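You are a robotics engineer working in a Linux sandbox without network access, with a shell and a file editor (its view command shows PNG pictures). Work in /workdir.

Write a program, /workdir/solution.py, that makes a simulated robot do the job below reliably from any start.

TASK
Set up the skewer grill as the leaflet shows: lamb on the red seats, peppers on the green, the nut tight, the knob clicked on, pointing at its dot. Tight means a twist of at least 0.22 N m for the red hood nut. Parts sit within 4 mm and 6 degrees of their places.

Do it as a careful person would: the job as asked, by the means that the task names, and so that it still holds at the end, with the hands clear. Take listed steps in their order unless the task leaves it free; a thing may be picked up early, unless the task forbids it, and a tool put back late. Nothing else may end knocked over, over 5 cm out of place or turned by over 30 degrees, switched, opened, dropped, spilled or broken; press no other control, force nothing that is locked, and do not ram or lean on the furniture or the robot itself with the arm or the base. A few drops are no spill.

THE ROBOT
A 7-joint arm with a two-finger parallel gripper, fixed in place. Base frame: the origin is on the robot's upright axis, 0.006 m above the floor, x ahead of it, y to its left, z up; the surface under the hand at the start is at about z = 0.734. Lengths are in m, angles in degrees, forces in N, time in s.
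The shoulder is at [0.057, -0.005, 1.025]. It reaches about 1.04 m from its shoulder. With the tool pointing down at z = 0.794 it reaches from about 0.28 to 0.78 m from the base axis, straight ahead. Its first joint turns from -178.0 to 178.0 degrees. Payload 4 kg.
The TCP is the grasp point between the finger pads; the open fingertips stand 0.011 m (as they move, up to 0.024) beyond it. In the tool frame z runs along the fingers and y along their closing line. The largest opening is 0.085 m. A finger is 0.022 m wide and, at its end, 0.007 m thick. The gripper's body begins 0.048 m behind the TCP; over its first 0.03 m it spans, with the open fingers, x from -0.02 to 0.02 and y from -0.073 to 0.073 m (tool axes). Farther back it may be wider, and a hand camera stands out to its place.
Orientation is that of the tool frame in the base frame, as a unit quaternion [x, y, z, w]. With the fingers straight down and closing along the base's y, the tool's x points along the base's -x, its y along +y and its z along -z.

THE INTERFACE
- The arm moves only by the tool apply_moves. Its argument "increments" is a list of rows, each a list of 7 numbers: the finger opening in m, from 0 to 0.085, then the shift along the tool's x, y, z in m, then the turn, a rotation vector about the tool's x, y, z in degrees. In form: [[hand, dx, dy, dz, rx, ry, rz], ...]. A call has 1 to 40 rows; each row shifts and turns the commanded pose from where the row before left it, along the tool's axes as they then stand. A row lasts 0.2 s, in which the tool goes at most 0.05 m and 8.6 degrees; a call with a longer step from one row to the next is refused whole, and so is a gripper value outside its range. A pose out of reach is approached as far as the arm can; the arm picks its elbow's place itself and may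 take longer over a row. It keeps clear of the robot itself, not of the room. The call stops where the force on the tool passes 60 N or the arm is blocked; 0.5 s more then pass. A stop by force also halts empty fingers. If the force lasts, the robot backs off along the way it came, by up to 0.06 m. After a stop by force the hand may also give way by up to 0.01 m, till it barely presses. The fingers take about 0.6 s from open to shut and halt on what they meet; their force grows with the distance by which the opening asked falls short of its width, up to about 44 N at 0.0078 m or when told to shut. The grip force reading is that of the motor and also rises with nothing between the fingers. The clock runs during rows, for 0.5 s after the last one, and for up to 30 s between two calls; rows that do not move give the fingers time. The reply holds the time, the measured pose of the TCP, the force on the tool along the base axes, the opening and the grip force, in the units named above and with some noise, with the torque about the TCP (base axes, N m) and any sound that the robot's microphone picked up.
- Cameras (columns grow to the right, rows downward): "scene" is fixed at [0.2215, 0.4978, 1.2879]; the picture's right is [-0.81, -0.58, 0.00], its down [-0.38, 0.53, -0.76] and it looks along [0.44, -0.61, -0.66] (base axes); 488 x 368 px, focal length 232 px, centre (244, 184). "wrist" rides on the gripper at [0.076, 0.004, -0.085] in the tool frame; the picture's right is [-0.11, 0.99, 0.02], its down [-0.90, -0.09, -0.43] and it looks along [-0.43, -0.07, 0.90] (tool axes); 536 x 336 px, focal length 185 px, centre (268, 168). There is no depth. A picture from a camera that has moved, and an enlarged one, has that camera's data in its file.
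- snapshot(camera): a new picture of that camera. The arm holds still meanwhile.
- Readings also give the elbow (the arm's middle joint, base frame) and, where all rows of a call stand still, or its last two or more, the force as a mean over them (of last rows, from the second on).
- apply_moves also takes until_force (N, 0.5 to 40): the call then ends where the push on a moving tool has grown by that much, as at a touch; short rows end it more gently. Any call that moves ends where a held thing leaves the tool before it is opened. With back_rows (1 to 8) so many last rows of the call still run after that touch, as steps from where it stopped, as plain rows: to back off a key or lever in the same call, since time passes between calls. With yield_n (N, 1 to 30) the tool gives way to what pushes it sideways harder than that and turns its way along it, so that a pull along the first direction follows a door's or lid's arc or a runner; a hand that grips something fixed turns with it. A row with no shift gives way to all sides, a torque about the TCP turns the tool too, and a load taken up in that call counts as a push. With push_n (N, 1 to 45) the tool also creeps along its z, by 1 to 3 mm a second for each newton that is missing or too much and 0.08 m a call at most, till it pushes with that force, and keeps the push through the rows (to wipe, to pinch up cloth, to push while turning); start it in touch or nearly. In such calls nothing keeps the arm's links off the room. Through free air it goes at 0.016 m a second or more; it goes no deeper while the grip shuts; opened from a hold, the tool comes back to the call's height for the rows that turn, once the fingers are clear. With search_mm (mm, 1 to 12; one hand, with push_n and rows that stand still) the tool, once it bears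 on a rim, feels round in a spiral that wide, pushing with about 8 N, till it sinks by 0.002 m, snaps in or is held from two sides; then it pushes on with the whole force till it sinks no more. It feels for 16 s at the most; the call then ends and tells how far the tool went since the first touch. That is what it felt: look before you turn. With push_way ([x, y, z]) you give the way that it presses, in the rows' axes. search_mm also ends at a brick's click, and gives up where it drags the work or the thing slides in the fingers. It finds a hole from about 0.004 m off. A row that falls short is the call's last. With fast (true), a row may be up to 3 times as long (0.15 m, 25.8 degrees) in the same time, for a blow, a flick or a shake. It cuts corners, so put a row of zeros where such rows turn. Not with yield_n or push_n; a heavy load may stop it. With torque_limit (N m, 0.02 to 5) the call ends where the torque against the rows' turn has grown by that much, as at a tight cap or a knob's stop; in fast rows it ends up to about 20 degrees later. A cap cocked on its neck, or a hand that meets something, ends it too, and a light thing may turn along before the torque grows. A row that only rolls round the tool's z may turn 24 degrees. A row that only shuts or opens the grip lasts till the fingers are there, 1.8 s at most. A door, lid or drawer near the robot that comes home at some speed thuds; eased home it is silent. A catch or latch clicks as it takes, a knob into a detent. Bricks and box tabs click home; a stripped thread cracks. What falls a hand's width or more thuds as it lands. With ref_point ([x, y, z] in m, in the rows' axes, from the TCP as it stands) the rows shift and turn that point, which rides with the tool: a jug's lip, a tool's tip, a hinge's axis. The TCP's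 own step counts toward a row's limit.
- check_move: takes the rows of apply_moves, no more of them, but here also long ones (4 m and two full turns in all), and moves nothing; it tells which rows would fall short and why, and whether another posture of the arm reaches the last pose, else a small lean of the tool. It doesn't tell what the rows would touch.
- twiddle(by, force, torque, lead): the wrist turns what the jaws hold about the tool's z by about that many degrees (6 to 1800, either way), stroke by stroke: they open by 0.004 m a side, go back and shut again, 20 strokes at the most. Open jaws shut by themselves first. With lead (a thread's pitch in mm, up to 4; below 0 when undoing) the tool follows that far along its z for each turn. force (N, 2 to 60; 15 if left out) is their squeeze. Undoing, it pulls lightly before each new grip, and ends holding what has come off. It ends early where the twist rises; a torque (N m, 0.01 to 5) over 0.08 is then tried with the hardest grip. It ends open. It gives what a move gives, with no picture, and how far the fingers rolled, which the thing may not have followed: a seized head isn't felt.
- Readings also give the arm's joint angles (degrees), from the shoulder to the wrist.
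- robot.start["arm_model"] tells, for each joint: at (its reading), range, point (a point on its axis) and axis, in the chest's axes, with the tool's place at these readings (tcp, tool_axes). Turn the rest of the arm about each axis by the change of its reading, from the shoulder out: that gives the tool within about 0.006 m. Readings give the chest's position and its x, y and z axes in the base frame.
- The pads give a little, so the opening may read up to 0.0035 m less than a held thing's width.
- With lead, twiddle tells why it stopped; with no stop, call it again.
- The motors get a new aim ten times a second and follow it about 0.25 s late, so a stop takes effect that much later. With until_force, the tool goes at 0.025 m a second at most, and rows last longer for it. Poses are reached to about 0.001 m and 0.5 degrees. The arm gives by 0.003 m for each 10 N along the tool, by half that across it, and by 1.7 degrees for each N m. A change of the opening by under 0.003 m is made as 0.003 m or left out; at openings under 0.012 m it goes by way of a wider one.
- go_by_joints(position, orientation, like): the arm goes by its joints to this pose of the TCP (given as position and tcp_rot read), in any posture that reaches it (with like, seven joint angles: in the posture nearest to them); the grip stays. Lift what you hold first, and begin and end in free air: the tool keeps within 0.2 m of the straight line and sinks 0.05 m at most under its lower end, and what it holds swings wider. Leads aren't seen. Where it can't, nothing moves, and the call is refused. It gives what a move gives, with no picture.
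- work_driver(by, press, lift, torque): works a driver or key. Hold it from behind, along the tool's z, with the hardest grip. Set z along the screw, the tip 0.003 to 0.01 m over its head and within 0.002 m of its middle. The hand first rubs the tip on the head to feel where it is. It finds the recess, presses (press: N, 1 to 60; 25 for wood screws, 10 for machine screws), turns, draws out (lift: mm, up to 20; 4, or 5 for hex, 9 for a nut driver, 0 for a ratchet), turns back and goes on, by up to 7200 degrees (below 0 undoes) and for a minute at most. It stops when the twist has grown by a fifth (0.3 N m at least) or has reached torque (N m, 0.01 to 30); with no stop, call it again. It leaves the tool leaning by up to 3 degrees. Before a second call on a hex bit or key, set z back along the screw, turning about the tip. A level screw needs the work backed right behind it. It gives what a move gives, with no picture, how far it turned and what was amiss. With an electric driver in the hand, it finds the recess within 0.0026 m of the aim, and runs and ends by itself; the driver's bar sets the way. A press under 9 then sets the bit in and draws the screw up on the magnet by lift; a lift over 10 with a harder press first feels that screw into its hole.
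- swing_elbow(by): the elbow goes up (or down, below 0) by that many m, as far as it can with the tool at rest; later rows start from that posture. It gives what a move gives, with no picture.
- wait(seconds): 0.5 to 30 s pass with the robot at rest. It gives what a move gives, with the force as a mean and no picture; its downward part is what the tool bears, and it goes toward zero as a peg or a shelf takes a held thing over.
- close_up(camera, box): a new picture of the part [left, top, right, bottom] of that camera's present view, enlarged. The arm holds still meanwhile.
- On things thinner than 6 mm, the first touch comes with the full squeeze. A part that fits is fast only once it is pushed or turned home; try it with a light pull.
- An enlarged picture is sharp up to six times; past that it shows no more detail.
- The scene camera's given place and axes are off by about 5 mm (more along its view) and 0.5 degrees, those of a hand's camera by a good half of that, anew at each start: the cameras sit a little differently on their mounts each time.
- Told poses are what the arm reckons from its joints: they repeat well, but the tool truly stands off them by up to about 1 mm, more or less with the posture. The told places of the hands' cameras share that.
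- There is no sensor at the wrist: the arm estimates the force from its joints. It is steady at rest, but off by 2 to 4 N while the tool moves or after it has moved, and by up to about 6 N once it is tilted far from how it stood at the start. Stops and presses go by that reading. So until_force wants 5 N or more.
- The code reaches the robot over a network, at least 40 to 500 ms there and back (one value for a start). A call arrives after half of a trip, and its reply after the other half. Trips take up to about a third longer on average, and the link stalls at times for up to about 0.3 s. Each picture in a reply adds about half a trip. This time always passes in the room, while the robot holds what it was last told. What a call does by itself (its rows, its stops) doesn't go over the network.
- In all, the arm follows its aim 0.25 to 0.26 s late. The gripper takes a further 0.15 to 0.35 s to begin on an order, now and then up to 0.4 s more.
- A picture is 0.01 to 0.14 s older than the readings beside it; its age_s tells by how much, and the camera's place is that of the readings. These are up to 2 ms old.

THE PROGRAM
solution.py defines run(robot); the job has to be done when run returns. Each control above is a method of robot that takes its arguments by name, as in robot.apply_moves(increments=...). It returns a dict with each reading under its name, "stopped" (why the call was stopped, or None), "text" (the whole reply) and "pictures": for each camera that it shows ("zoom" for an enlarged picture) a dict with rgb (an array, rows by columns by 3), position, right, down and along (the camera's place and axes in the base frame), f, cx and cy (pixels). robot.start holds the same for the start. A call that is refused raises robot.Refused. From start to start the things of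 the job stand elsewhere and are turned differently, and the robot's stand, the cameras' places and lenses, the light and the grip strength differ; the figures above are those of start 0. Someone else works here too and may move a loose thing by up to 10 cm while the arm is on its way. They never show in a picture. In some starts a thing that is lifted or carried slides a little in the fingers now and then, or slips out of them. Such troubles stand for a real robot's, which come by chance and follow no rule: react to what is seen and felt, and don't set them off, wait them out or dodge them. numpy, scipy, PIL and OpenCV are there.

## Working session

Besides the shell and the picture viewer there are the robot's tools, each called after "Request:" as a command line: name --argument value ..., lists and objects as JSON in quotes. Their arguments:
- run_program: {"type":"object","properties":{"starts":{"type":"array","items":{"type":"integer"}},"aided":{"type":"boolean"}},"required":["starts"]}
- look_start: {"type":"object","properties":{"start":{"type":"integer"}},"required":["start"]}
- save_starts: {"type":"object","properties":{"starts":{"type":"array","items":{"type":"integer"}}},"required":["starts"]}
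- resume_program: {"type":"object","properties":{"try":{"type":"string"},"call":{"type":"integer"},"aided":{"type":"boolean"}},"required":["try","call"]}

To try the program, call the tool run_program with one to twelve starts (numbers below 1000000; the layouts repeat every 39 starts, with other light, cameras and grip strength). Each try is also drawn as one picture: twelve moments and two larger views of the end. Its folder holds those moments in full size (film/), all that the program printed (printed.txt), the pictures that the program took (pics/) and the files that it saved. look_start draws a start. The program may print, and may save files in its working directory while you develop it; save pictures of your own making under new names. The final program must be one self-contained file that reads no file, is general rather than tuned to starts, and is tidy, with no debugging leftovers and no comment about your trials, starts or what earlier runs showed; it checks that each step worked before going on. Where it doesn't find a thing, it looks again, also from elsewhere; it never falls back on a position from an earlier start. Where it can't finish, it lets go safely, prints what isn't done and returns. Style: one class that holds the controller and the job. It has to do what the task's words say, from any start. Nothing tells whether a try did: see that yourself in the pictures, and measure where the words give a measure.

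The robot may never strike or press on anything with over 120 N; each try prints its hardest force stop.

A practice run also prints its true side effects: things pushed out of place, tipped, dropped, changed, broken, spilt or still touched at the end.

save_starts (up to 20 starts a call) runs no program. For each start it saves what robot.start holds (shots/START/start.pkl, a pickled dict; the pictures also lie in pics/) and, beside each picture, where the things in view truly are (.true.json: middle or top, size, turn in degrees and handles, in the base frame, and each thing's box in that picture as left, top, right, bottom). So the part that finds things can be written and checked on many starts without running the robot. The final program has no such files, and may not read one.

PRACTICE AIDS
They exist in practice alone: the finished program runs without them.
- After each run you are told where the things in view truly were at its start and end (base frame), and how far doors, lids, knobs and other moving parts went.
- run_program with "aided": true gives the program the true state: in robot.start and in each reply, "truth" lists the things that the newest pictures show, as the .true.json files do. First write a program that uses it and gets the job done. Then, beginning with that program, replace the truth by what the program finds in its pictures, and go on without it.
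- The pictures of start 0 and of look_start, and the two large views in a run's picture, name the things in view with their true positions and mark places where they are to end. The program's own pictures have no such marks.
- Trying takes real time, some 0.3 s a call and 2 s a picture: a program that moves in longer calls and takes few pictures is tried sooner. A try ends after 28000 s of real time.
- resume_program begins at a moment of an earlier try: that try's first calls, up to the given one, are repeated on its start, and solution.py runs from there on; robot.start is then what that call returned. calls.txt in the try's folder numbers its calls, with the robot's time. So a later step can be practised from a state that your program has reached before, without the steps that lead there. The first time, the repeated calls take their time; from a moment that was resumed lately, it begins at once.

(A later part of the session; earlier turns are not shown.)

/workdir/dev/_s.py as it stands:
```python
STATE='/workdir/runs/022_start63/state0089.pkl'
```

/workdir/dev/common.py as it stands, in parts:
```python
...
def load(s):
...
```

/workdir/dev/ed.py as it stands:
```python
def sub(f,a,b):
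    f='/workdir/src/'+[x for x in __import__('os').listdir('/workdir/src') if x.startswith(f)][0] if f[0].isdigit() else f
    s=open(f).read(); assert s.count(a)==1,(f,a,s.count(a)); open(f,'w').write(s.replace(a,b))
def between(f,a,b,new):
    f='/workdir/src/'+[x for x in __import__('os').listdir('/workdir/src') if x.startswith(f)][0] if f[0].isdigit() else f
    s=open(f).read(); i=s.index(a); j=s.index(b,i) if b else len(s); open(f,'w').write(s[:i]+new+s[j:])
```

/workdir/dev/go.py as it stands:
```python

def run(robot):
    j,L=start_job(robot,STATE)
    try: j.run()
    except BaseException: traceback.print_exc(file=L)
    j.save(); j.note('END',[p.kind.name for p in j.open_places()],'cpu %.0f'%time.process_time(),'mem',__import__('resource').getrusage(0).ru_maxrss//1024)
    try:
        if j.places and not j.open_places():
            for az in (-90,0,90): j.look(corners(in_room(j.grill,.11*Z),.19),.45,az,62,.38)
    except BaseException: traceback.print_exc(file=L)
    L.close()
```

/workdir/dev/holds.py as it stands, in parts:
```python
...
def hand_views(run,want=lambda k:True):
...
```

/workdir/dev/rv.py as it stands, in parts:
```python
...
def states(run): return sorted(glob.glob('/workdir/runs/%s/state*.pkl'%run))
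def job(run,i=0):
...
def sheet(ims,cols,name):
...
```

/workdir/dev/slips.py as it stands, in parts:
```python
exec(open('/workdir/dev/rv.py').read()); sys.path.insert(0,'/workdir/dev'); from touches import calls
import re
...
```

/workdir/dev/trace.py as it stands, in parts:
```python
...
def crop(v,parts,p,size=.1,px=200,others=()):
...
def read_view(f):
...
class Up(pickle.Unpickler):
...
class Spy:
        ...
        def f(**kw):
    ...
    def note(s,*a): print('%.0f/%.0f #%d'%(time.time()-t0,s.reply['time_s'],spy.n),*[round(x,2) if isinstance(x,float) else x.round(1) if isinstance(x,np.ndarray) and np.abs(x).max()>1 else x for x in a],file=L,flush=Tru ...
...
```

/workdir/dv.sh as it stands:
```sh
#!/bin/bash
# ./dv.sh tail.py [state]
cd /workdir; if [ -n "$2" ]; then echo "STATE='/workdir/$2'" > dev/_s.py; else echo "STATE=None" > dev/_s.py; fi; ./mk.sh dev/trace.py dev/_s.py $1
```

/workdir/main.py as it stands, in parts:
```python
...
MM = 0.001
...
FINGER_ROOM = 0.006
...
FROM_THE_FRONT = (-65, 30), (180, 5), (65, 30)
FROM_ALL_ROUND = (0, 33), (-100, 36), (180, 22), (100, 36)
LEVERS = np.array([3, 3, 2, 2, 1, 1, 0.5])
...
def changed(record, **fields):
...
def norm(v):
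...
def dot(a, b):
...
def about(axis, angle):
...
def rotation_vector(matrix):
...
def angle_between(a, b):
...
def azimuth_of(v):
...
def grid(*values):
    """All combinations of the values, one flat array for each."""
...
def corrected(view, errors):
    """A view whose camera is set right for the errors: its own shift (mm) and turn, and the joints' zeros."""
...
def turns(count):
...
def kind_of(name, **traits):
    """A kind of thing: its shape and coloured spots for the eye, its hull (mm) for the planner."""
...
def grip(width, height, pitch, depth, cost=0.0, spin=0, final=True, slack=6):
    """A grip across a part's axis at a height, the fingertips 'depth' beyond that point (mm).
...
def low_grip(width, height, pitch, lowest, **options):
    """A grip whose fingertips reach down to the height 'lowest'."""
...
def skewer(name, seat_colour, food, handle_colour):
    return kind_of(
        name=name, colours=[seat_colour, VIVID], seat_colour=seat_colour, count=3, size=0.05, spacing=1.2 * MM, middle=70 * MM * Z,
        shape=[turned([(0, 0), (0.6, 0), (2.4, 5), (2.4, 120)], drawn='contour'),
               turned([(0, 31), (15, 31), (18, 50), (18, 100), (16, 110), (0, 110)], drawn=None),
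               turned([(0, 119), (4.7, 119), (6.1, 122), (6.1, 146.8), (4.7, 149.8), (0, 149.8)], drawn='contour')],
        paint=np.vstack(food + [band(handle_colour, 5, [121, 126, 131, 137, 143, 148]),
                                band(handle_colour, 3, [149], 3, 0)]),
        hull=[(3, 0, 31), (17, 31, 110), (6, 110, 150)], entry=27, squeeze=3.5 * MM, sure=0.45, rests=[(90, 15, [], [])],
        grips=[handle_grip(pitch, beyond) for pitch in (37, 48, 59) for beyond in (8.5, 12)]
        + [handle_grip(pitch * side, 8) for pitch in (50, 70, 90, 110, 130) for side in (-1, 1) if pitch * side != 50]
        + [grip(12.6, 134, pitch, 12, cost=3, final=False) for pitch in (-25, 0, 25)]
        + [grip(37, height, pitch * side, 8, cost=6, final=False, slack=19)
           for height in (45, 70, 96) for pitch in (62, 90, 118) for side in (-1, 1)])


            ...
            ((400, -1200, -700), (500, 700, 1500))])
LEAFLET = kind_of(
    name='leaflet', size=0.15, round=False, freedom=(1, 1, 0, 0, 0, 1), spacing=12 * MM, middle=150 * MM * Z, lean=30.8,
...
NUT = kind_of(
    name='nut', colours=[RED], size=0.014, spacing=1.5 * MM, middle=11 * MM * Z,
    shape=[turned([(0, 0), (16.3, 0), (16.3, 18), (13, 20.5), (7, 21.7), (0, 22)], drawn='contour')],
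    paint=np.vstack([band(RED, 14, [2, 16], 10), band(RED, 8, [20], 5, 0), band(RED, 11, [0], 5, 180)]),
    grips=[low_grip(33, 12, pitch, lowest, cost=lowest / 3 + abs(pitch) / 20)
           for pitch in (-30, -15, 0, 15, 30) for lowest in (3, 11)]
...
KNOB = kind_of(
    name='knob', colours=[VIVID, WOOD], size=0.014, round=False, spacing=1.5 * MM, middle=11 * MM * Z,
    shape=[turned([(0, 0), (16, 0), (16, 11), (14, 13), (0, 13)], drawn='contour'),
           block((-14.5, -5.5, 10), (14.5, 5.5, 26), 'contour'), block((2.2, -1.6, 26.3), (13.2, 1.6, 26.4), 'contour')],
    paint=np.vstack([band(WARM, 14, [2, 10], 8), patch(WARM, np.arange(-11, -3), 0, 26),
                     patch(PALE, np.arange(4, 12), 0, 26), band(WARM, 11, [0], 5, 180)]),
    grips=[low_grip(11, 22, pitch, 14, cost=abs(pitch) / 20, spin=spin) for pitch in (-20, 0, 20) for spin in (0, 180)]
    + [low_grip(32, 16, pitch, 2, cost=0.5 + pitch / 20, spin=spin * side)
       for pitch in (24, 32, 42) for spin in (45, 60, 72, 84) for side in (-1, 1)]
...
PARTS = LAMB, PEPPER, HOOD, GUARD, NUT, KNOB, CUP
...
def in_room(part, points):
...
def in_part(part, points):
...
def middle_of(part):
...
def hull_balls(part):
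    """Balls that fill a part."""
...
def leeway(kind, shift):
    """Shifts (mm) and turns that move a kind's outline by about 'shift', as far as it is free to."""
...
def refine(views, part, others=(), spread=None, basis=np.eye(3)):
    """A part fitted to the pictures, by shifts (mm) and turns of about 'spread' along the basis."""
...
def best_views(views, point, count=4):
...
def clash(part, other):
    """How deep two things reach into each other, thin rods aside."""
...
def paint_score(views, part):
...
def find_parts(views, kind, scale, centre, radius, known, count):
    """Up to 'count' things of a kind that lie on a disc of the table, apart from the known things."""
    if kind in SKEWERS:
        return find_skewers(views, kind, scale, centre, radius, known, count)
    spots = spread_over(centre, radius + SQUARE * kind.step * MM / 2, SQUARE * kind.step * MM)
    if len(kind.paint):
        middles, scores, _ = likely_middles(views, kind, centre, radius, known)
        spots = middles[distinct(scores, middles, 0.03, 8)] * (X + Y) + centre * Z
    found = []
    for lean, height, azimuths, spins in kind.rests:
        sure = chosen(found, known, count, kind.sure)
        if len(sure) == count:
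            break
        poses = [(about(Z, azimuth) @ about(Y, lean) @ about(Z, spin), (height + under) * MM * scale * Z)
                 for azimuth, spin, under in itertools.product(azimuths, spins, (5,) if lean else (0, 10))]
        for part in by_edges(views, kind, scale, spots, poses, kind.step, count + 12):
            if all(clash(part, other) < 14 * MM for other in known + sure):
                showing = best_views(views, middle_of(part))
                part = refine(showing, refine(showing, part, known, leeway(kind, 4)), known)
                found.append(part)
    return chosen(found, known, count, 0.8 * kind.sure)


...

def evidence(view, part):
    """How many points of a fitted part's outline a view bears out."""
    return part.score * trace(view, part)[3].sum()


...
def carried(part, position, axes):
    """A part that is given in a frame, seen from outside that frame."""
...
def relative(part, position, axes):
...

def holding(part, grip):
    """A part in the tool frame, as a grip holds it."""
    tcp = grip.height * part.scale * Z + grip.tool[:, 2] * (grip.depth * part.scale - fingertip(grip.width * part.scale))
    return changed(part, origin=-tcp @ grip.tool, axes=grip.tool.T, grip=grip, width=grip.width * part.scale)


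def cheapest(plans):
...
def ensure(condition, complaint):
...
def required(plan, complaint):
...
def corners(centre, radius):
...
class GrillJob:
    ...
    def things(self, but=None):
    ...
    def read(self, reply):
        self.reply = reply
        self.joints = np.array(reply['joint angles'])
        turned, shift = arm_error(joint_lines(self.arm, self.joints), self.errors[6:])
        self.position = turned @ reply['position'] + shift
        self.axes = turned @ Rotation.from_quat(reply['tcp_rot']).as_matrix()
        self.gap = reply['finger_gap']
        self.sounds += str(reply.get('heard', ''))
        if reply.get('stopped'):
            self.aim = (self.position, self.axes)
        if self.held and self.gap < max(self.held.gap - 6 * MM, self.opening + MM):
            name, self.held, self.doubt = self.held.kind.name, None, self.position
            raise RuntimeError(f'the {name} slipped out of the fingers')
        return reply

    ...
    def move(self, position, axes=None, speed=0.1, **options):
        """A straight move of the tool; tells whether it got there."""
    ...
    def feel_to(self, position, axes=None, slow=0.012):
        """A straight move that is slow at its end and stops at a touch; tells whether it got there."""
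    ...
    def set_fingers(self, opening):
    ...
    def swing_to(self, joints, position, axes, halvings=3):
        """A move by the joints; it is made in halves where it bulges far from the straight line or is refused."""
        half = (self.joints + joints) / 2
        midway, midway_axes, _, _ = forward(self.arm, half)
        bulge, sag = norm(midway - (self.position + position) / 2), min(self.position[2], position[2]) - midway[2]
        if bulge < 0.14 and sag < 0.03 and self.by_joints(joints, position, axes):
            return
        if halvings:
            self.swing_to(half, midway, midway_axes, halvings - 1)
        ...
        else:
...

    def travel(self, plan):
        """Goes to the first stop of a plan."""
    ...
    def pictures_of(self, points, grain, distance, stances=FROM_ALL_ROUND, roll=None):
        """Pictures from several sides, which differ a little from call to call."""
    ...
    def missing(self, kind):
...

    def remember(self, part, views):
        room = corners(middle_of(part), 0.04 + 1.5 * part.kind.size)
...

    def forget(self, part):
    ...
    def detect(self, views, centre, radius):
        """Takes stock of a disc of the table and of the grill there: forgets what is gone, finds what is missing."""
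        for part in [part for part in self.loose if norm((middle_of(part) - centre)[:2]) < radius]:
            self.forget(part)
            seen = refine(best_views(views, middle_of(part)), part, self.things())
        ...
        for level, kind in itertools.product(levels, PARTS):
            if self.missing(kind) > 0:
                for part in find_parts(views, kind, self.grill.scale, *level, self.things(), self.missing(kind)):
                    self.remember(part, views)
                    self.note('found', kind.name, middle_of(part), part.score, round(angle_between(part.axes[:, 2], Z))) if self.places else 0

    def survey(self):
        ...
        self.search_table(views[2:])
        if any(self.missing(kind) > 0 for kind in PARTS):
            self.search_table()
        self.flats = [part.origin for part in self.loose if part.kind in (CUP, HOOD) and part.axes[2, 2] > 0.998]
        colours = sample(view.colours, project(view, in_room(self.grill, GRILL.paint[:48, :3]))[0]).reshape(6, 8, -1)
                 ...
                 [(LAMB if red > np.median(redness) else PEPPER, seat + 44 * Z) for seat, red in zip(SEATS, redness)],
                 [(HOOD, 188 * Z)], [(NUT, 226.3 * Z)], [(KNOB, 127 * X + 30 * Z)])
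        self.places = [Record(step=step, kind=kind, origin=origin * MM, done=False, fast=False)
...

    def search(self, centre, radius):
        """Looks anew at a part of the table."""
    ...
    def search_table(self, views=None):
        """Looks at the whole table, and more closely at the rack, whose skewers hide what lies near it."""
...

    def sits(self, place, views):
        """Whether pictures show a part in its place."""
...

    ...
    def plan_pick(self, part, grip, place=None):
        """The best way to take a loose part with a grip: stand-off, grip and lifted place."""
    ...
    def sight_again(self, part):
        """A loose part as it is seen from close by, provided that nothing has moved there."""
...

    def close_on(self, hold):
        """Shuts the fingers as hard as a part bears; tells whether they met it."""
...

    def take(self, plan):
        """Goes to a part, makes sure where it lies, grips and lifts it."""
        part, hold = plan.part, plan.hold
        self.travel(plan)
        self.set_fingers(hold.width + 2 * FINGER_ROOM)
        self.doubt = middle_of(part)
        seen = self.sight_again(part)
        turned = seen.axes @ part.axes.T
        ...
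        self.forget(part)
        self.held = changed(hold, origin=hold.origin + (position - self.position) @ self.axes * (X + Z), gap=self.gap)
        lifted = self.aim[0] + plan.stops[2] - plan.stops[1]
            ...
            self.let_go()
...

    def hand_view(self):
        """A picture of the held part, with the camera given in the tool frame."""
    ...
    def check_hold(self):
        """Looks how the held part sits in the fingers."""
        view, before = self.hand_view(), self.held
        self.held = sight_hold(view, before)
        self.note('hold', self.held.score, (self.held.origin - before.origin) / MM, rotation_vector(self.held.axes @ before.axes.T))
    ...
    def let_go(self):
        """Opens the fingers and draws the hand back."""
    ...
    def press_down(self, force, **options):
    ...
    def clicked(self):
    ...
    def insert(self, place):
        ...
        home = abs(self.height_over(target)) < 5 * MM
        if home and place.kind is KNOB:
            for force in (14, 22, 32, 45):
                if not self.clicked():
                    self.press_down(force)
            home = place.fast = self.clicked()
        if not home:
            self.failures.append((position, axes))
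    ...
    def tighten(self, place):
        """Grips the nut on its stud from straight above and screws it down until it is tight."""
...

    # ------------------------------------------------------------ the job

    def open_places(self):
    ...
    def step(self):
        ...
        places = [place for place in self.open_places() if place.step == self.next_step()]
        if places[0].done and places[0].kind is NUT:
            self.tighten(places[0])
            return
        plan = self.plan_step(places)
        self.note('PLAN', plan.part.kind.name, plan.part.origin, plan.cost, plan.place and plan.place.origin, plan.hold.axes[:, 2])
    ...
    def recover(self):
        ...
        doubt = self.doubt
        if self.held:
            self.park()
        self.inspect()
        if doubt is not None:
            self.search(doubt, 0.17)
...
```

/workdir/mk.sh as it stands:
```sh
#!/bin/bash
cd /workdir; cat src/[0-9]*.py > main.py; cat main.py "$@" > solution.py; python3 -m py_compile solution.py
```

View /workdir/v/a.png

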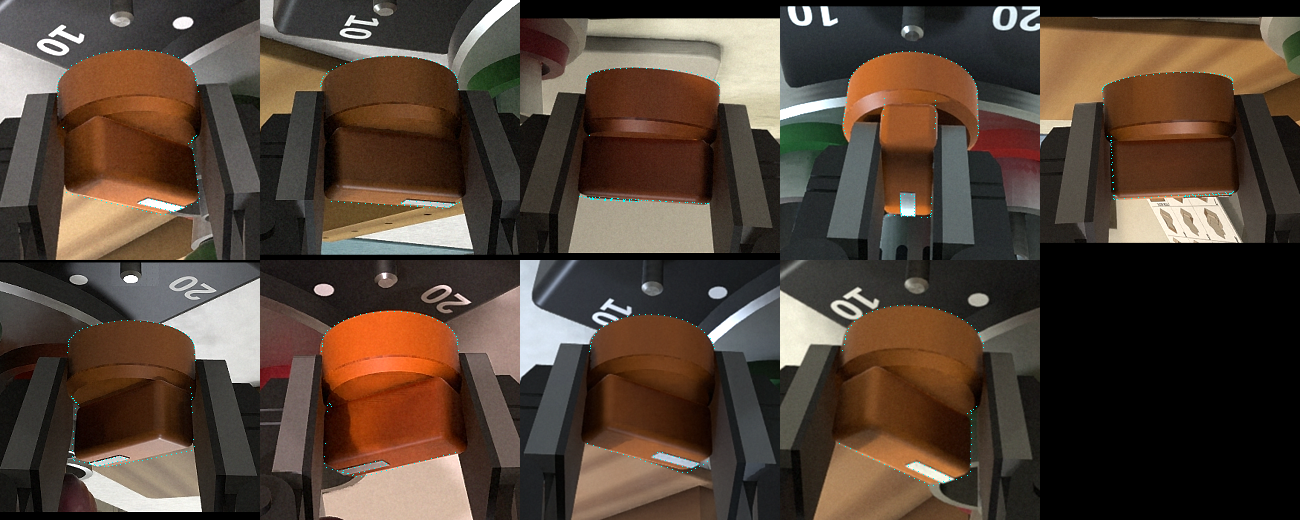

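```bash
cd /workdir && cat > /tmp/k2.py <<'E'
exec(open('/workdir/dev/rv.py').read()); exec(open('/workdir/dev/holds.py').read())
run='022_start63'
vs,p0,others,a,k,p=Up('/workdir/runs/%s/fit0791_0.pkl'%run).load()
print(azimuth_of(p0.axes[:,0]),azimuth_of(p.axes[:,0]),p.score)
ims=[crop(v,[p],middle_of(p),.06,260) for v in vs]
for s in (-14,0,14):
    q=refine(vs,changed(p,axes=about(Z,s)@p.axes),others,(1,1,1,1,1,4)); print(s,azimuth_of(q.axes[:,0]),q.score)
for n,v,hold,_ in hand_views(run,lambda k:k is KNOB):
    print(n,rotation_vector(hold.grip.tool),azimuth_of(hold.grip.tool[:,1]))
    ims.append(crop(v,[],middle_of(hold),.06,260))
    for s in np.arange(-24,25,4):
        q=refine([v],changed(hold,axes=hold.axes@about(Z,s)),(),(.6,.6,.6,.5,1,.5)); print(s,round(q.score,2),round(paint_score(( [v]),q),2),end=' | ')
    print()
sheet(ims,5,'a')
E
python /tmp/k2.py; ls shots | tr '\n' ' '
```

```text
-31.70057574556537 -31.839750380543816 0.726733386497387
-14 -35.853716664355304 0.7186887992070308
0 -32.168154397606266 0.7263763727610663
14 -29.71882124684246 0.7158329081333491
798 [-60.208 145.355  12.798] 135.0
-24 0.71 0.54 | -20 0.66 0.71 | -16 0.67 0.75 | -12 0.71 0.78 | -8 0.76 0.8 | -4 0.8 0.81 | 0 0.83 0.81 | 4 0.84 0.82 | 8 0.77 0.82 | 12 0.69 0.82 | 16 0.62 0.8 | 20 0.58 0.79 | 24 0.54 0.77 | 
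804 [-60.208 145.355  12.798] 135.0
-24 0.7 0.79 | -20 0.75 0.81 | -16 0.78 0.81 | -12 0.79 0.81 | -8 0.78 0.81 | -4 0.74 0.82 | 0 0.68 0.81 | 4 0.6 0.81 | 8 0.54 0.78 | 12 0.53 0.79 | 16 0.38 0.78 | 20 0.42 0.74 | 24 0.38 0.75 | 
0 1 10 11 12 13 14 15 16 17 18 19 2 20 21 22 23 24 25 26 27 28 29 3 30 31 32 33 34 35 36 37 38 39 4 5 6 7 8 9 
```

View /workdir/v/a.png

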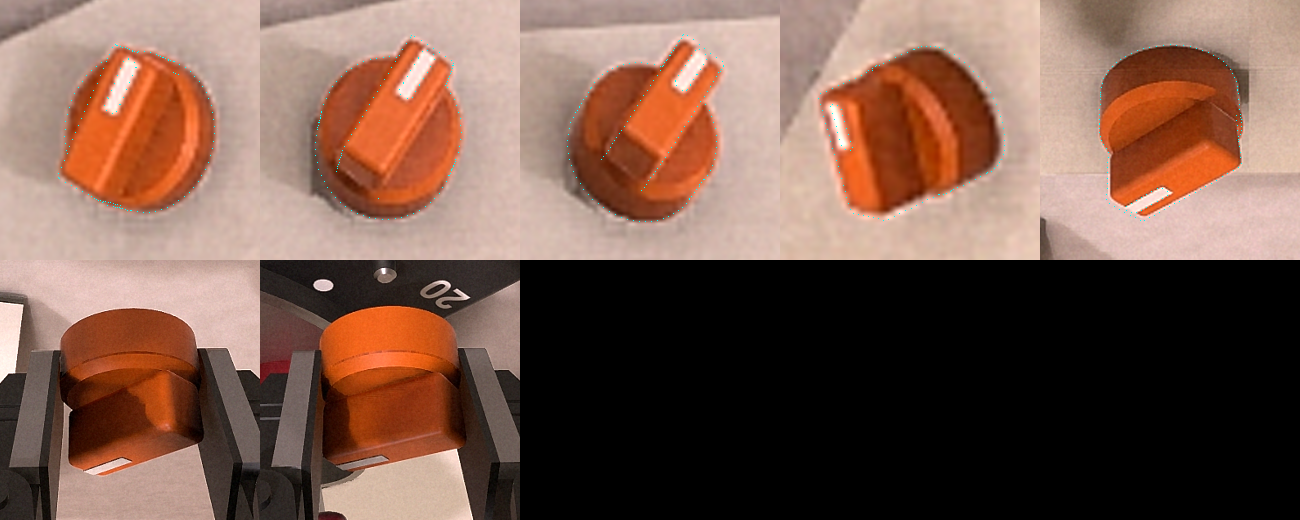

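```bash
cd /workdir && cat > /tmp/e.py <<'E'
exec(open('/workdir/dev/ed.py').read())
sub('45','''def evidence(view, part):''','''def sight_pointer(views, knob, others):
    """A knob on its shaft, turned until its bar and its mark are where the pictures show them."""
    bar = changed(knob, kind=changed(KNOB, shape=[changed(KNOB.shape[0], drawn=None)] + KNOB.shape[1:], spacing=0.7 * MM))
    for spins in (turns(24), np.arange(-8, 9, 2)):
        seen = [refine(views, changed(bar, origin=knob.origin, axes=about(Z, spin) @ bar.axes), others, (0.7, 0.7, 1, 0, 0, 4))
                for spin in spins]
        bar = max(seen, key=lambda part: part.score + 0.5 * paint_score(views, part))
    return changed(bar, kind=KNOB)


def evidence(view, part):''')
between('70','    def take(self, plan):','        self.forget(part)','''    def grasp(self, plan, position, axes):
        """Goes in from a plan's stand-off and grips its part; backs out where that fails."""
        self.move(position - 0.045 * axes[:, 2], axes)
        if not self.feel_to(position):
            self.move(self.position - MM * axes[:, 2], axes)
        if norm(self.position - position) > 8 * MM or not self.close_on(plan.hold):
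            self.failures.append((position, axes))
            self.set_fingers(plan.hold.width + 2 * FINGER_ROOM)
            self.move(plan.stops[0])
            raise RuntimeError(f'the {plan.part.kind.name} was not gripped')

    def approach(self, plan):
        """Goes to a plan's stand-off and opens the fingers for its grip."""
        self.travel(plan)
        self.set_fingers(plan.hold.width + 2 * FINGER_ROOM)
        self.doubt = middle_of(plan.part)

    def take(self, plan):
        """Goes to a part, makes sure where it lies, grips and lifts it."""
        part, hold = plan.part, plan.hold
        self.approach(plan)
        seen = self.sight_again(part)
        position, axes = moved_along(plan.stops[1], plan.axes, part, seen)
        self.grasp(plan, position, axes)
''')
sub('50','''def holding(part, grip):''','''def moved_along(position, axes, part, moved):
    """A pose after it has moved as a part did."""
    turn = moved.axes @ part.axes.T
    return moved.origin + turn @ (position - part.origin), turn @ axes


def holding(part, grip):''')
sub('70','''        if home and place.kind is KNOB:
            for force in (14, 22, 32, 45):
                if not self.clicked():
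                    self.press_down(force)
            home = place.fast = self.clicked()
''','''        place.fast = home and place.kind is KNOB and self.clicked()
''')
sub('70','''        self.travel(plan)
        self.set_fingers(plan.hold.width + 2 * FINGER_ROOM)
        self.doubt = plan.stops[1]
''','''        self.approach(plan)
''')
sub('70','''    # ------------------------------------------------------------ the job
''','''    def sight_knob(self, place):
        """The knob on its shaft as it is seen from three sides, and the turn that would bring it to its dot."""
        target = self.target(place)
        views = self.pictures_of(corners(middle_of(target), 0.04), 0.2, 0.22, FROM_CLOSE_BY)
        knob = sight_pointer(views, target, self.things(place))
        self.note('pointer', knob.score, (knob.origin - target.origin) / MM, rotation_vector(target.axes @ knob.axes.T)[2])
        self.doubt = target.origin
        ensure(knob.score > 0.3, 'the knob is not on its shaft')
        return knob, rotation_vector(target.axes @ knob.axes.T)[2]

    def click_on(self, place):
        """Grips the knob on its shaft anew, turns it to its dot and presses it home; after that it turns no more."""
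        knob, turn = self.sight_knob(place)
        plan = required(cheapest(self.plan_pick(knob, grip, place) for grip in KNOB.grips if grip.final),
                        'the knob cannot be reached')
        self.approach(plan)
        self.grasp(plan, plan.stops[1], plan.axes)
        self.move(*moved_along(*self.aim, knob, changed(knob, axes=about(Z, np.clip(turn, -15, 15)) @ knob.axes)))
        self.sounds = ''
        for force in (14, 22, 32, 45):
            if abs(turn) <= 15 and not self.clicked():
                self.press_down(force)
        place.fast = self.clicked()
        self.let_go()
        if abs(turn) <= 15 and not place.fast:
            self.failures.append((plan.stops[1], plan.axes))
            raise RuntimeError('the knob did not click on')

    # ------------------------------------------------------------ the job
''')
sub('70','''        if places[0].done and places[0].kind is NUT:
            self.tighten(places[0])
            return
''','''        if places[0].done:
            (self.tighten if places[0].kind is NUT else self.click_on)(places[0])
            return
''')
sub('00','FROM_ALL_ROUND =','FROM_CLOSE_BY = (-60, 32), (0, 15), (60, 32)\nFROM_ALL_ROUND =')
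sub('60','127 * X + 30 * Z','127 * X + 31.5 * Z')
sub('35','''for pitch in (-20, 0, 20) for spin in (0, 180)]
    + [low_grip(32, 16, pitch, 2, cost=0.5 + pitch / 20,''','''
           for pitch in (-20, 0, 12, 20, 30) for spin in (0, 180)]
    + [low_grip(32, 16, pitch, 2, cost=3 + pitch / 20,''')
sub('35','spin=spin) \n','spin=spin)\n')
E
python /tmp/e.py && ./mk.sh && grep -n "relative(" src/* | head; cat src/30_shapes.py | head -60
cat > /tmp/k3.py <<'E'
exec(open('/workdir/dev/rv.py').read())
for run in '021_start17 021_start35 021_start8 021_start9 022_start40 022_start50 022_start59 022_start63 022_start67 022_start76'.split():
    j=job(run,-1); place=j.places[-1]; t=j.target(place); j.failures=[]
    cs=[j.plan_pick(t,g,place).cost for g in KNOB.grips if g.final]
    vs=[read_view(f) for f in sorted(glob.glob('/workdir/runs/%s/view*.pkl'%run))[-4:]]
    t0=time.time(); k=sight_pointer(vs,t,j.things(place)); t1=time.time()-t0; k1=sight_pointer(vs[:1],t,j.things(place))
    print(run,t.origin,round(azimuth_of(j.grill.axes[:,0])),np.round(cs[:10],1),round(min(cs[10:]),1),'| yaw %.1f %.2f  single %.1f %.2f  %.1fs'%(rotation_vector(k.axes@t.axes.T)[2],k.score,rotation_vector(k1.axes@t.axes.T)[2],k1.score,t1),flush=True)
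E
python /tmp/k3.py
```

```text
src/50_arm.py:9:def relative(part, position, axes):

# ---------------------------------------------------------------- shapes and their outlines

def turned(profile, at=(0, 0, 0), drawn='creases'):
    """A piece turned about z. Its profile (radius, height; mm) runs with the material to its left.

    'drawn' tells which edges pictures show: all 'creases', the 'contour' alone, or None.
    """
    profile = np.array(profile) * MM
    along = unit(np.diff(profile, axis=0))
    radius, low, high = profile[:, 0].max(), profile[:, 1].min(), profile[:, 1].max()
    return Record(profile=profile, normals=along[:, ::-1] * [1, -1], at=np.array(at) * MM, drawn=drawn,
                  bounds=np.array([(-radius, -radius, low), (radius, radius, high)]))


def block(low, high, drawn='creases'):
    """A box-shaped piece between two corners (mm)."""
    half = np.subtract(high, low) * MM / 2
    return Record(profile=None, at=np.add(high, low) * MM / 2, drawn=drawn, bounds=np.array([-half, half]))


def stroke(start, end, outward, spacing):
    count = max(int(norm(end - start) / spacing + 0.5), 0)
    points = start + np.outer((np.arange(count) + 0.5) / max(count, 1), end - start)
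    return np.hstack([points, np.tile(np.append(unit(end - start), outward), (count, 1))])


def piece_edges(piece, eye, spacing):
    """Rows of point, tangent and outward normal along a piece's creases and silhouette."""
    rows = [np.zeros((0, 9))]
    if piece.profile is None:
        for i, (a, b) in itertools.product(range(3), itertools.product((-1, 1), repeat=2)):
            corner, along = np.roll([0, a, b], i), np.roll([1, 0, 0], i)
            rows.append(stroke(*np.array([corner - along, corner + along]) * piece.bounds[1], corner, spacing))
        return np.vstack(rows)
    for start, end, normal in zip(piece.profile, piece.profile[1:], piece.normals):
        across = normal[0] * norm(eye[:2])
        offset = normal @ start - normal[1] * eye[2]
        if abs(offset) < across:
            for side in (-1, 1):
                plane = np.array([direction(azimuth_of(eye) + side * np.degrees(np.arccos(offset / across))), Z])
                rows.append(stroke(start @ plane, end @ plane, normal @ plane, spacing))
    for (radius, height), before, after in zip(piece.profile[1:], piece.normals, piece.normals[1:]):
        if before @ after < 0.9:
            out = direction(np.linspace(0, 360, max(int(6.3 * radius / spacing), 6), endpoint=False))
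            lean = unit(before + after)
            rows.append(np.hstack([radius * out + height * Z, np.cross(Z, out), lean[0] * out + lean[1] * Z]))
    return np.vstack(rows)


def hidden_by(piece, points, eye, behind=0.0):
    """Whether a piece stands between the eye and points, or at most 'behind' them."""
    start, way = points - piece.at, unit(eye - points)
    steps = (piece.bounds[:, None] - start) / (way + 1e-12)
    enters, leaves = steps.min(0).max(1), steps.max(0).min(1)
    hidden = (enters < leaves) & (leaves > -behind)
    if piece.profile is None or not hidden.any():
        return hidden
    start, way = start[hidden], way[hidden]
    first, span = piece.profile[:-1, None], np.diff(piece.profile, axis=0)[:, None]
021_start17 [0.285 0.16  0.773] -155 [inf inf inf inf inf inf inf inf inf inf] 8.3 | yaw -3.2 0.53  single -29.1 0.57  6.5s
021_start35 [0.479 0.182 0.779] 169 [inf inf inf inf inf inf 2.  inf 3.6 inf] 5.3 | yaw -2.6 0.62  single -3.8 0.68  6.8s
021_start8 [0.365 0.051 0.777] -176 [inf inf inf inf inf inf inf inf inf inf] 7.8 | yaw -1.2 0.62  single -9.9 0.57  6.8s
021_start9 [0.337 0.088 0.764] -163 [inf inf inf inf inf inf inf inf inf inf] 9.0 | yaw -1.2 0.64  single 7.5 0.70  6.6s
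022_start40 [0.475 0.247 0.77 ] -180 [inf inf inf inf inf inf 2.1 inf 3.9 inf] 5.6 | yaw 0.1 0.60  single 2.0 0.65  6.5s
022_start50 [0.488 0.065 0.777] -157 [inf inf inf inf inf inf 3.4 inf 6.5 inf] 6.4 | yaw 1.7 0.62  single -31.7 0.79  6.6s
022_start59 [0.519 0.202 0.776] 34 [inf inf inf inf inf inf 1.9 inf 4.6 inf] 5.6 | yaw 3.0 0.58  single 2.8 0.70  5.6s
022_start63 [0.427 0.028 0.761] -171 [inf inf inf inf inf inf 6.1 inf inf inf] 7.1 | yaw -13.2 0.66  single -10.6 0.70  6.2s
022_start67 [0.486 0.067 0.763] -176 [inf inf inf inf inf inf 3.9 inf inf inf] 6.5 | yaw 0.8 0.66  single -0.2 0.74  6.3s
022_start76 [0.51  0.033 0.771] 159 [inf inf inf inf inf inf 2.3 inf 5.  inf] 5.3 | yaw -0.5 0.65  single -2.2 0.72  6.2s
```

```bash
cd /workdir && grep -h -o "'stopped': '[^']*left[^']*'" runs/02*/log.txt | sort | uniq -c; cat dev/slips.py; python dev/slips.py 021 022 | tail -40 | cut -c1-200
```

```text
      2 'stopped': 'stopped in row 1: the held thing left the tool; the commanded pose is now the measured one'
      1 'stopped': 'stopped in row 6: the held thing left the tool; the commanded pose is now the measured one'
      3 'stopped': 'the held thing left the tool; the commanded pose is now the measured one'
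exec(open('/workdir/dev/rv.py').read()); sys.path.insert(0,'/workdir/dev'); from touches import calls
import re
R=[]
for d in sorted(sum((glob.glob('/workdir/runs/%s_start*'%a) for a in sys.argv[1:]),[])):
    run=os.path.basename(d); C={c['n']:c for c in calls(run)}; j=job(run,1); L=open(d+'/log.txt').read().split('PLAN ')
    for b in L[1:]:
        if 'skewer' not in b.split('\n')[0]: continue
        m=re.search(r'#(\d+) pregrasp',b)
        if not m: continue
        n=int(m[1]); p=Up(d+'/fit%04d_0.pkl'%n).load()[-1]
        c=[C[k] for k in range(n+1,n+10) if k in C and float(re.search(r'finger_force: (\S+)',C[k]['text'])[1])>5]
        if not c: continue
        c=c[0]; g=lambda k:eval(re.search(k+r': (.*)',c['text'])[1]); j.held=None
        j.read({'joint angles':c['q'],'position':c['p'],'tcp_rot':g('tcp_rot'),'finger_gap':g('finger_gap')}); h=relative(p,j.position,j.axes)
        pts=in_room(h,np.outer(np.linspace(.122,.147,51),Z)); tip=fingertip(j.gap); ins=(abs(pts[:,0])<.011)&(pts[:,2]<tip)
        R.append((round(angle_between(p.axes[:,2],Z))>45,round(np.degrees(np.arctan2(-h.axes[0,2],-h.axes[2,2]))),round(ins.sum()*.5),round((tip-pts[ins,2].min(initial=1))*1000,1),g('finger_force'),'SLIP %s#%d'%(run[9:],n) if 'slipped' in b else ''))
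for lying in (False,True):
    for k,g in itertools.groupby(sorted(r for r in R if r[0]==lying),lambda r:round(r[1]/11.9)):
        print('lying' if lying else 'upright',' '.join('%d/%d/%.0f/%.0fN%s'%r[1:] for r in g))
upright 48/20/15/21N 48/20/16/19N 48/20/16/19N 48/20/17/12N 48/21/15/17N 48/21/15/13N 48/21/16/14N 48/21/16/18N 48/21/16/16N 48/21/16/15N 48/21/16/14N 48/21/16/15N 48/21/16/17N 48/21/16/14N 48/22/15/1
lying -130/14/9/18N -130/15/10/14N -130/16/10/18N
lying -118/0/-976/26NSLIP 8#530
lying -110/22/8/18N -110/22/8/16N -110/22/8/18N
lying -90/0/-976/9N -90/0/-976/15N -90/0/-976/7NSLIP 40#483 -90/0/-976/29NSLIP 8#585
lying -62/0/-977/5N
lying 48/14/10/21N 48/16/10/14N 48/16/11/16N 48/18/11/16N 48/18/12/16N 48/20/16/18N 48/20/16/12N 48/20/16/16N 48/20/16/19N 48/20/16/12N 48/20/16/13N 48/21/15/16N 48/21/16/15N 48/21/16/17N 48/22/15/13N
lying 59/10/4/13N 59/14/7/14N 59/18/8/16N 59/18/9/14N 59/18/10/13N 59/19/9/15N 59/20/10/14N 59/20/10/16N 59/20/10/15N 59/20/10/17N 59/20/13/17N 59/20/14/13N 59/20/14/18NSLIP 63#585 59/20/14/19N 59/20/
lying 90/21/8/19N
lying 110/22/8/14N 110/22/8/14N 110/22/8/20N
lying 118/0/-976/13N
```

```bash
cd /workdir && cat > /tmp/e.py <<'E'
exec(open('/workdir/dev/ed.py').read())
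between('70','    def close_on(self, hold):','    def grasp(','''    def firm_up(self, hold):
        """Shuts the fingers step by step while they barely squeeze."""
        while self.reply['finger_force'] < 10 and self.opening > hold.narrowest - 3 * MM:
            self.set_fingers(self.opening - 3.1 * MM)

    def close_on(self, hold):
        """Shuts the fingers as hard as a part bears; tells whether they met it."""
        self.set_fingers(hold.width - hold.kind.squeeze)
        self.firm_up(hold)
        return hold.narrowest < self.gap < hold.width + 2.5 * MM

''')
sub('70',' * (X + Z), gap=self.gap)',' * (X + Z))')
sub('70','''        view, before = self.hand_view(), self.held
''','''        self.firm_up(self.held)
        view, before = self.hand_view(), self.held
''')
sub('50','''grip=grip, width=grip.width * part.scale)''','''grip=grip, width=grip.width * part.scale,
                   narrowest=grip.width * part.scale - grip.slack)''')
sub('50','''if self.held and self.gap < max(self.held.gap - 6 * MM, self.opening + MM):''','''if self.held and (self.gap < self.held.narrowest or 'left the tool' in str(reply['stopped'])):''')
sub('50','''        half = (self.joints + joints) / 2
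''','''        if self.held:
            self.firm_up(self.held)
        half = (self.joints + joints) / 2
''')
sub('50','''def relative(part, position, axes):
    return carried(part, -position @ axes, axes.T)


''','')
sub('35','grip(37, height, pitch * side, 8, cost=6, final=False, slack=19)','grip(39, height, pitch * side, 8, cost=6, final=False, slack=21)')
sub('45','''            if all(clash(part, other) < 14 * MM for other in known + sure):
                showing = best_views(views, middle_of(part))
                part = refine(showing, refine(showing, part, known, leeway(kind, 4)), known)
                found.append(part)
''','''            showing = best_views(views, middle_of(part))
            if len(showing) > 1 and all(clash(part, other) < 14 * MM for other in known + sure):
                found.append(refine(showing, refine(showing, part, known, leeway(kind, 4)), known))
''')
sub('35','''LEAFLET = kind_of(''','''BEFORE_THE_TABLE = kind_of(name='empty room', shape=[], blocks=[((-1500, -1200, -300), (-490, 700, 300))])
LEAFLET = kind_of(''')
sub('60','''            if self.missing(kind) > 0:
                for part in find_parts(views, kind, self.grill.scale, *level, self.things(), self.missing(kind)):''','''            if self.missing(kind) > 0:
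                known = self.things() + [changed(self.table, kind=BEFORE_THE_TABLE)]
                for part in find_parts(views, kind, self.grill.scale, *level, known, self.missing(kind)):''')
open('/workdir/dev/rv.py','a').write('def relative(part,position,axes): return carried(part,-position@axes,axes.T)\n')
E
python /tmp/e.py && ./mk.sh && grep -n "\.gap" src/* | grep -v "self.gap"; cat > /tmp/k4.py <<'E'
exec(open('/workdir/dev/rv.py').read())
for d in sorted(glob.glob('/workdir/runs/02[12]_*')):
    j=job(os.path.basename(d),1); print(d[-11:],'front margin %.0f'%(min((in_part(j.table,hull_balls(p)[:,:3])[:,0]-hull_balls(p)[:,3]).min() for p in j.loose)*1000+470), 'table score %.2f'%j.table.score)
E
python /tmp/k4.py
```

```text
021_start17 front margin -198 table score 0.66
021_start20 front margin 10 table score 0.70
021_start35 front margin 56 table score 0.68
/021_start8 front margin 107 table score 0.76
/021_start9 front margin 80 table score 0.73
022_start40 front margin 57 table score 0.68
022_start50 front margin -121 table score 0.67
022_start59 front margin 11 table score 0.69
022_start63 front margin 30 table score 0.64
022_start67 front margin 1 table score 0.73
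022_start76 front margin 72 table score 0.67
```

```bash
cd /workdir && sed -i 's/(-490, 700, 300)/(-520, 700, 300)/' src/35_parts.py && ./mk.sh && cat > /tmp/k4.py <<'E'
exec(open('/workdir/dev/rv.py').read())
for run in ('021_start17','022_start50'):
    j=job(run,1)
    print(run,[(p.kind.name,round(p.score,2),in_part(j.table,middle_of(p)).round(2)) for p in j.loose if in_part(j.table,middle_of(p))[0]<-.45])
    n=int(states(run)[1][-8:-4]); fs=[f for f in sorted(glob.glob('/workdir/runs/%s/view*.pkl'%run)) if int(f[-8:-4])<=n]; print(len(fs))
    vs=[corrected(read_view(f),j.errors) for f in (fs[2:8]+fs[12:16] if run[2]=='2' else fs[1:7]+fs[11:14])]
    j.places=[]; j.loose=[]; t=time.time(); j.detect(vs,in_room(j.table,(-0.23,0,0)),0.6)
    print('%.0fs'%(time.time()-t),' '.join('%s:%.2f/%.0f'%(p.kind.name[:3],p.score,angle_between(p.axes[:,2],Z)) for p in j.loose))
E
python /tmp/k4.py; grep -h "gri:" runs/02[12]*/log.txt | cut -c1-330
```

```text
021_start17 [('cup', 0.6, array([-0.64, -0.2 ,  0.03]))]
12
135s lam:0.66/2 lam:0.63/0 lam:0.60/95 pep:0.68/91 pep:0.52/3 pep:0.52/4 hoo:0.58/1 gua:0.61/1 nut:0.63/8 kno:0.62/1 cup:0.54/2 cup:0.47/1 cup:0.46/1 cup:0.46/1 cup:0.44/21 cup:0.44/1
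022_start50 [('guard', 0.65, array([-0.53, -0.07,  0.03]))]
16
53s lam:0.68/3 lam:0.66/92 lam:0.62/5 pep:0.68/2 pep:0.59/93 pep:0.59/2 hoo:0.60/1 gua:0.58/89 nut:0.78/4 kno:0.73/1 cup:0.63/1 cup:0.61/1 cup:0.60/1 cup:0.59/1 cup:0.57/0 cup:0.54/20
323/115 #65 gri:0.63/0 lea:0.46/31 boa:0.43/0 lam:0.62/1 lam:0.59/1 pep:0.66/91 pep:0.53/2 pep:0.50/4 hoo:0.58/1 gua:0.63/1 nut:0.61/4 kno:0.62/1 cup:0.53/2 cup:0.60/90 cup:0.49/1 cup:0.48/1 cup:0.46/2 cup:0.45/1 1.02
214/167 #84 gri:0.80/0 lea:0.59/31 boa:0.48/0 lam:0.72/2 lam:0.63/93 lam:0.60/89 pep:0.61/75 pep:0.60/88 pep:0.47/64 hoo:0.63/0 gua:0.69/0 nut:0.83/4 kno:0.73/2 cup:0.65/0 cup:0.63/1 cup:0.62/0 cup:0.62/0 cup:0.61/0 cup:0.59/0 0.95
304/103 #64 gri:0.70/0 lea:0.52/31 boa:0.51/0 lam:0.68/6 lam:0.60/87 pep:0.81/4 pep:0.65/112 pep:0.59/93 hoo:0.59/1 nut:0.74/4 kno:0.72/1 cup:0.59/0 cup:0.59/0 cup:0.57/0 cup:0.57/0 cup:0.54/22 cup:0.51/0 1.04
345/108 #64 gri:0.77/0 lea:0.52/31 boa:0.55/0 lam:0.58/94 lam:0.54/89 lam:0.38/95 pep:0.64/2 pep:0.61/1 pep:0.60/3 hoo:0.59/0 gua:0.71/0 nut:0.82/2 kno:0.67/24 cup:0.63/0 cup:0.60/0 cup:0.59/0 cup:0.57/1 cup:0.52/0 cup:0.51/0 1.02
321/108 #65 gri:0.76/0 lea:0.47/31 boa:0.54/0 lam:0.60/1 lam:0.58/2 lam:0.56/89 pep:0.75/89 pep:0.64/96 pep:0.51/1 hoo:0.58/0 gua:0.64/0 nut:0.82/3 kno:0.68/2 cup:0.59/0 cup:0.58/1 cup:0.58/0 cup:0.52/0 cup:0.50/1 cup:0.47/28 0.98
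228/134 #88 gri:0.71/0 lea:0.55/31 boa:0.55/0 lam:0.66/4 lam:0.66/1 lam:0.57/89 pep:0.72/94 pep:0.64/2 pep:0.61/95 hoo:0.63/1 gua:0.65/0 nut:0.79/3 kno:0.75/3 cup:0.66/1 cup:0.61/1 cup:0.61/1 cup:0.57/1 cup:0.55/1 cup:0.52/0 0.97
227/126 #89 gri:0.76/0 lea:0.55/31 boa:0.50/0 lam:0.68/3 lam:0.66/92 lam:0.62/5 pep:0.68/2 pep:0.59/93 pep:0.59/2 hoo:0.60/1 gua:0.65/97 nut:0.78/4 kno:0.73/1 cup:0.63/1 cup:0.61/1 cup:0.60/1 cup:0.59/1 cup:0.57/0 cup:0.54/20 0.95
219/118 #89 gri:0.83/0 lea:0.52/31 boa:0.51/0 lam:0.69/93 lam:0.67/88 lam:0.63/2 pep:0.69/79 pep:0.65/90 pep:0.51/64 hoo:0.67/0 gua:0.67/1 nut:0.82/1 kno:0.71/1 cup:0.68/1 cup:0.65/0 cup:0.64/0 cup:0.62/0 cup:0.58/0 cup:0.57/1 0.95
225/128 #89 gri:0.80/0 lea:0.57/31 boa:0.52/0 lam:0.67/3 lam:0.58/89 lam:0.56/2 pep:0.68/91 pep:0.60/76 pep:0.57/100 hoo:0.66/0 gua:0.59/0 nut:0.79/2 kno:0.72/1 cup:0.65/0 cup:0.65/1 cup:0.64/0 cup:0.64/1 cup:0.62/1 cup:0.61/1 1.03
218/120 #89 gri:0.76/0 lea:0.60/31 boa:0.56/0 lam:0.68/88 lam:0.59/94 lam:0.57/71 pep:0.68/94 pep:0.66/90 pep:0.61/94 hoo:0.58/1 gua:0.71/0 nut:0.82/3 kno:0.66/1 cup:0.63/1 cup:0.62/2 cup:0.61/1 cup:0.60/1 cup:0.59/1 cup:0.58/1 0.94
215/132 #90 gri:0.65/0 lea:0.48/31 boa:0.55/0 lam:0.70/96 lam:0.64/4 lam:0.63/89 pep:0.71/97 pep:0.68/94 pep:0.61/90 hoo:0.56/1 gua:0.62/1 nut:0.77/3 kno:0.69/2 cup:0.59/1 cup:0.59/0 cup:0.58/1 cup:0.58/2 cup:0.58/1 cup:0.55/0 1.06
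```

```bash
cd /workdir && cat > /tmp/e.py <<'E'
exec(open('/workdir/dev/ed.py').read())
sub('60','''    def sits(self, place, views):''','''    def search_closely(self):
        """Looks at the table bit by bit, as long as something is missing."""
        for spot in in_room(self.table, np.column_stack(grid((-0.34, -0.1), (0.2, 0.44, -0.2, -0.44), 0))):
            if self.anything_missing():
                self.search(spot, 0.17)

    def sits(self, place, views):''')
sub('60','''    def remember(self''','''    def anything_missing(self):
        return any(self.missing(kind) > 0 for kind in PARTS)

    def remember(self''')
sub('60','''        if any(self.missing(kind) > 0 for kind in PARTS):
            self.search_table()''','''        if self.anything_missing():
            self.search_table()''')
sub('70','''        if any(self.missing(kind) > 0 for kind in PARTS):
            self.search_table()
''','''        if self.anything_missing():
            self.search_table()
        if self.setbacks >= 3:
            self.search_closely()
''')
E
python /tmp/e.py && ./dv.sh dev/go.py && rm -rf runs/0{0,1}[0-9]_*/pics
```

```text
(no output)
```

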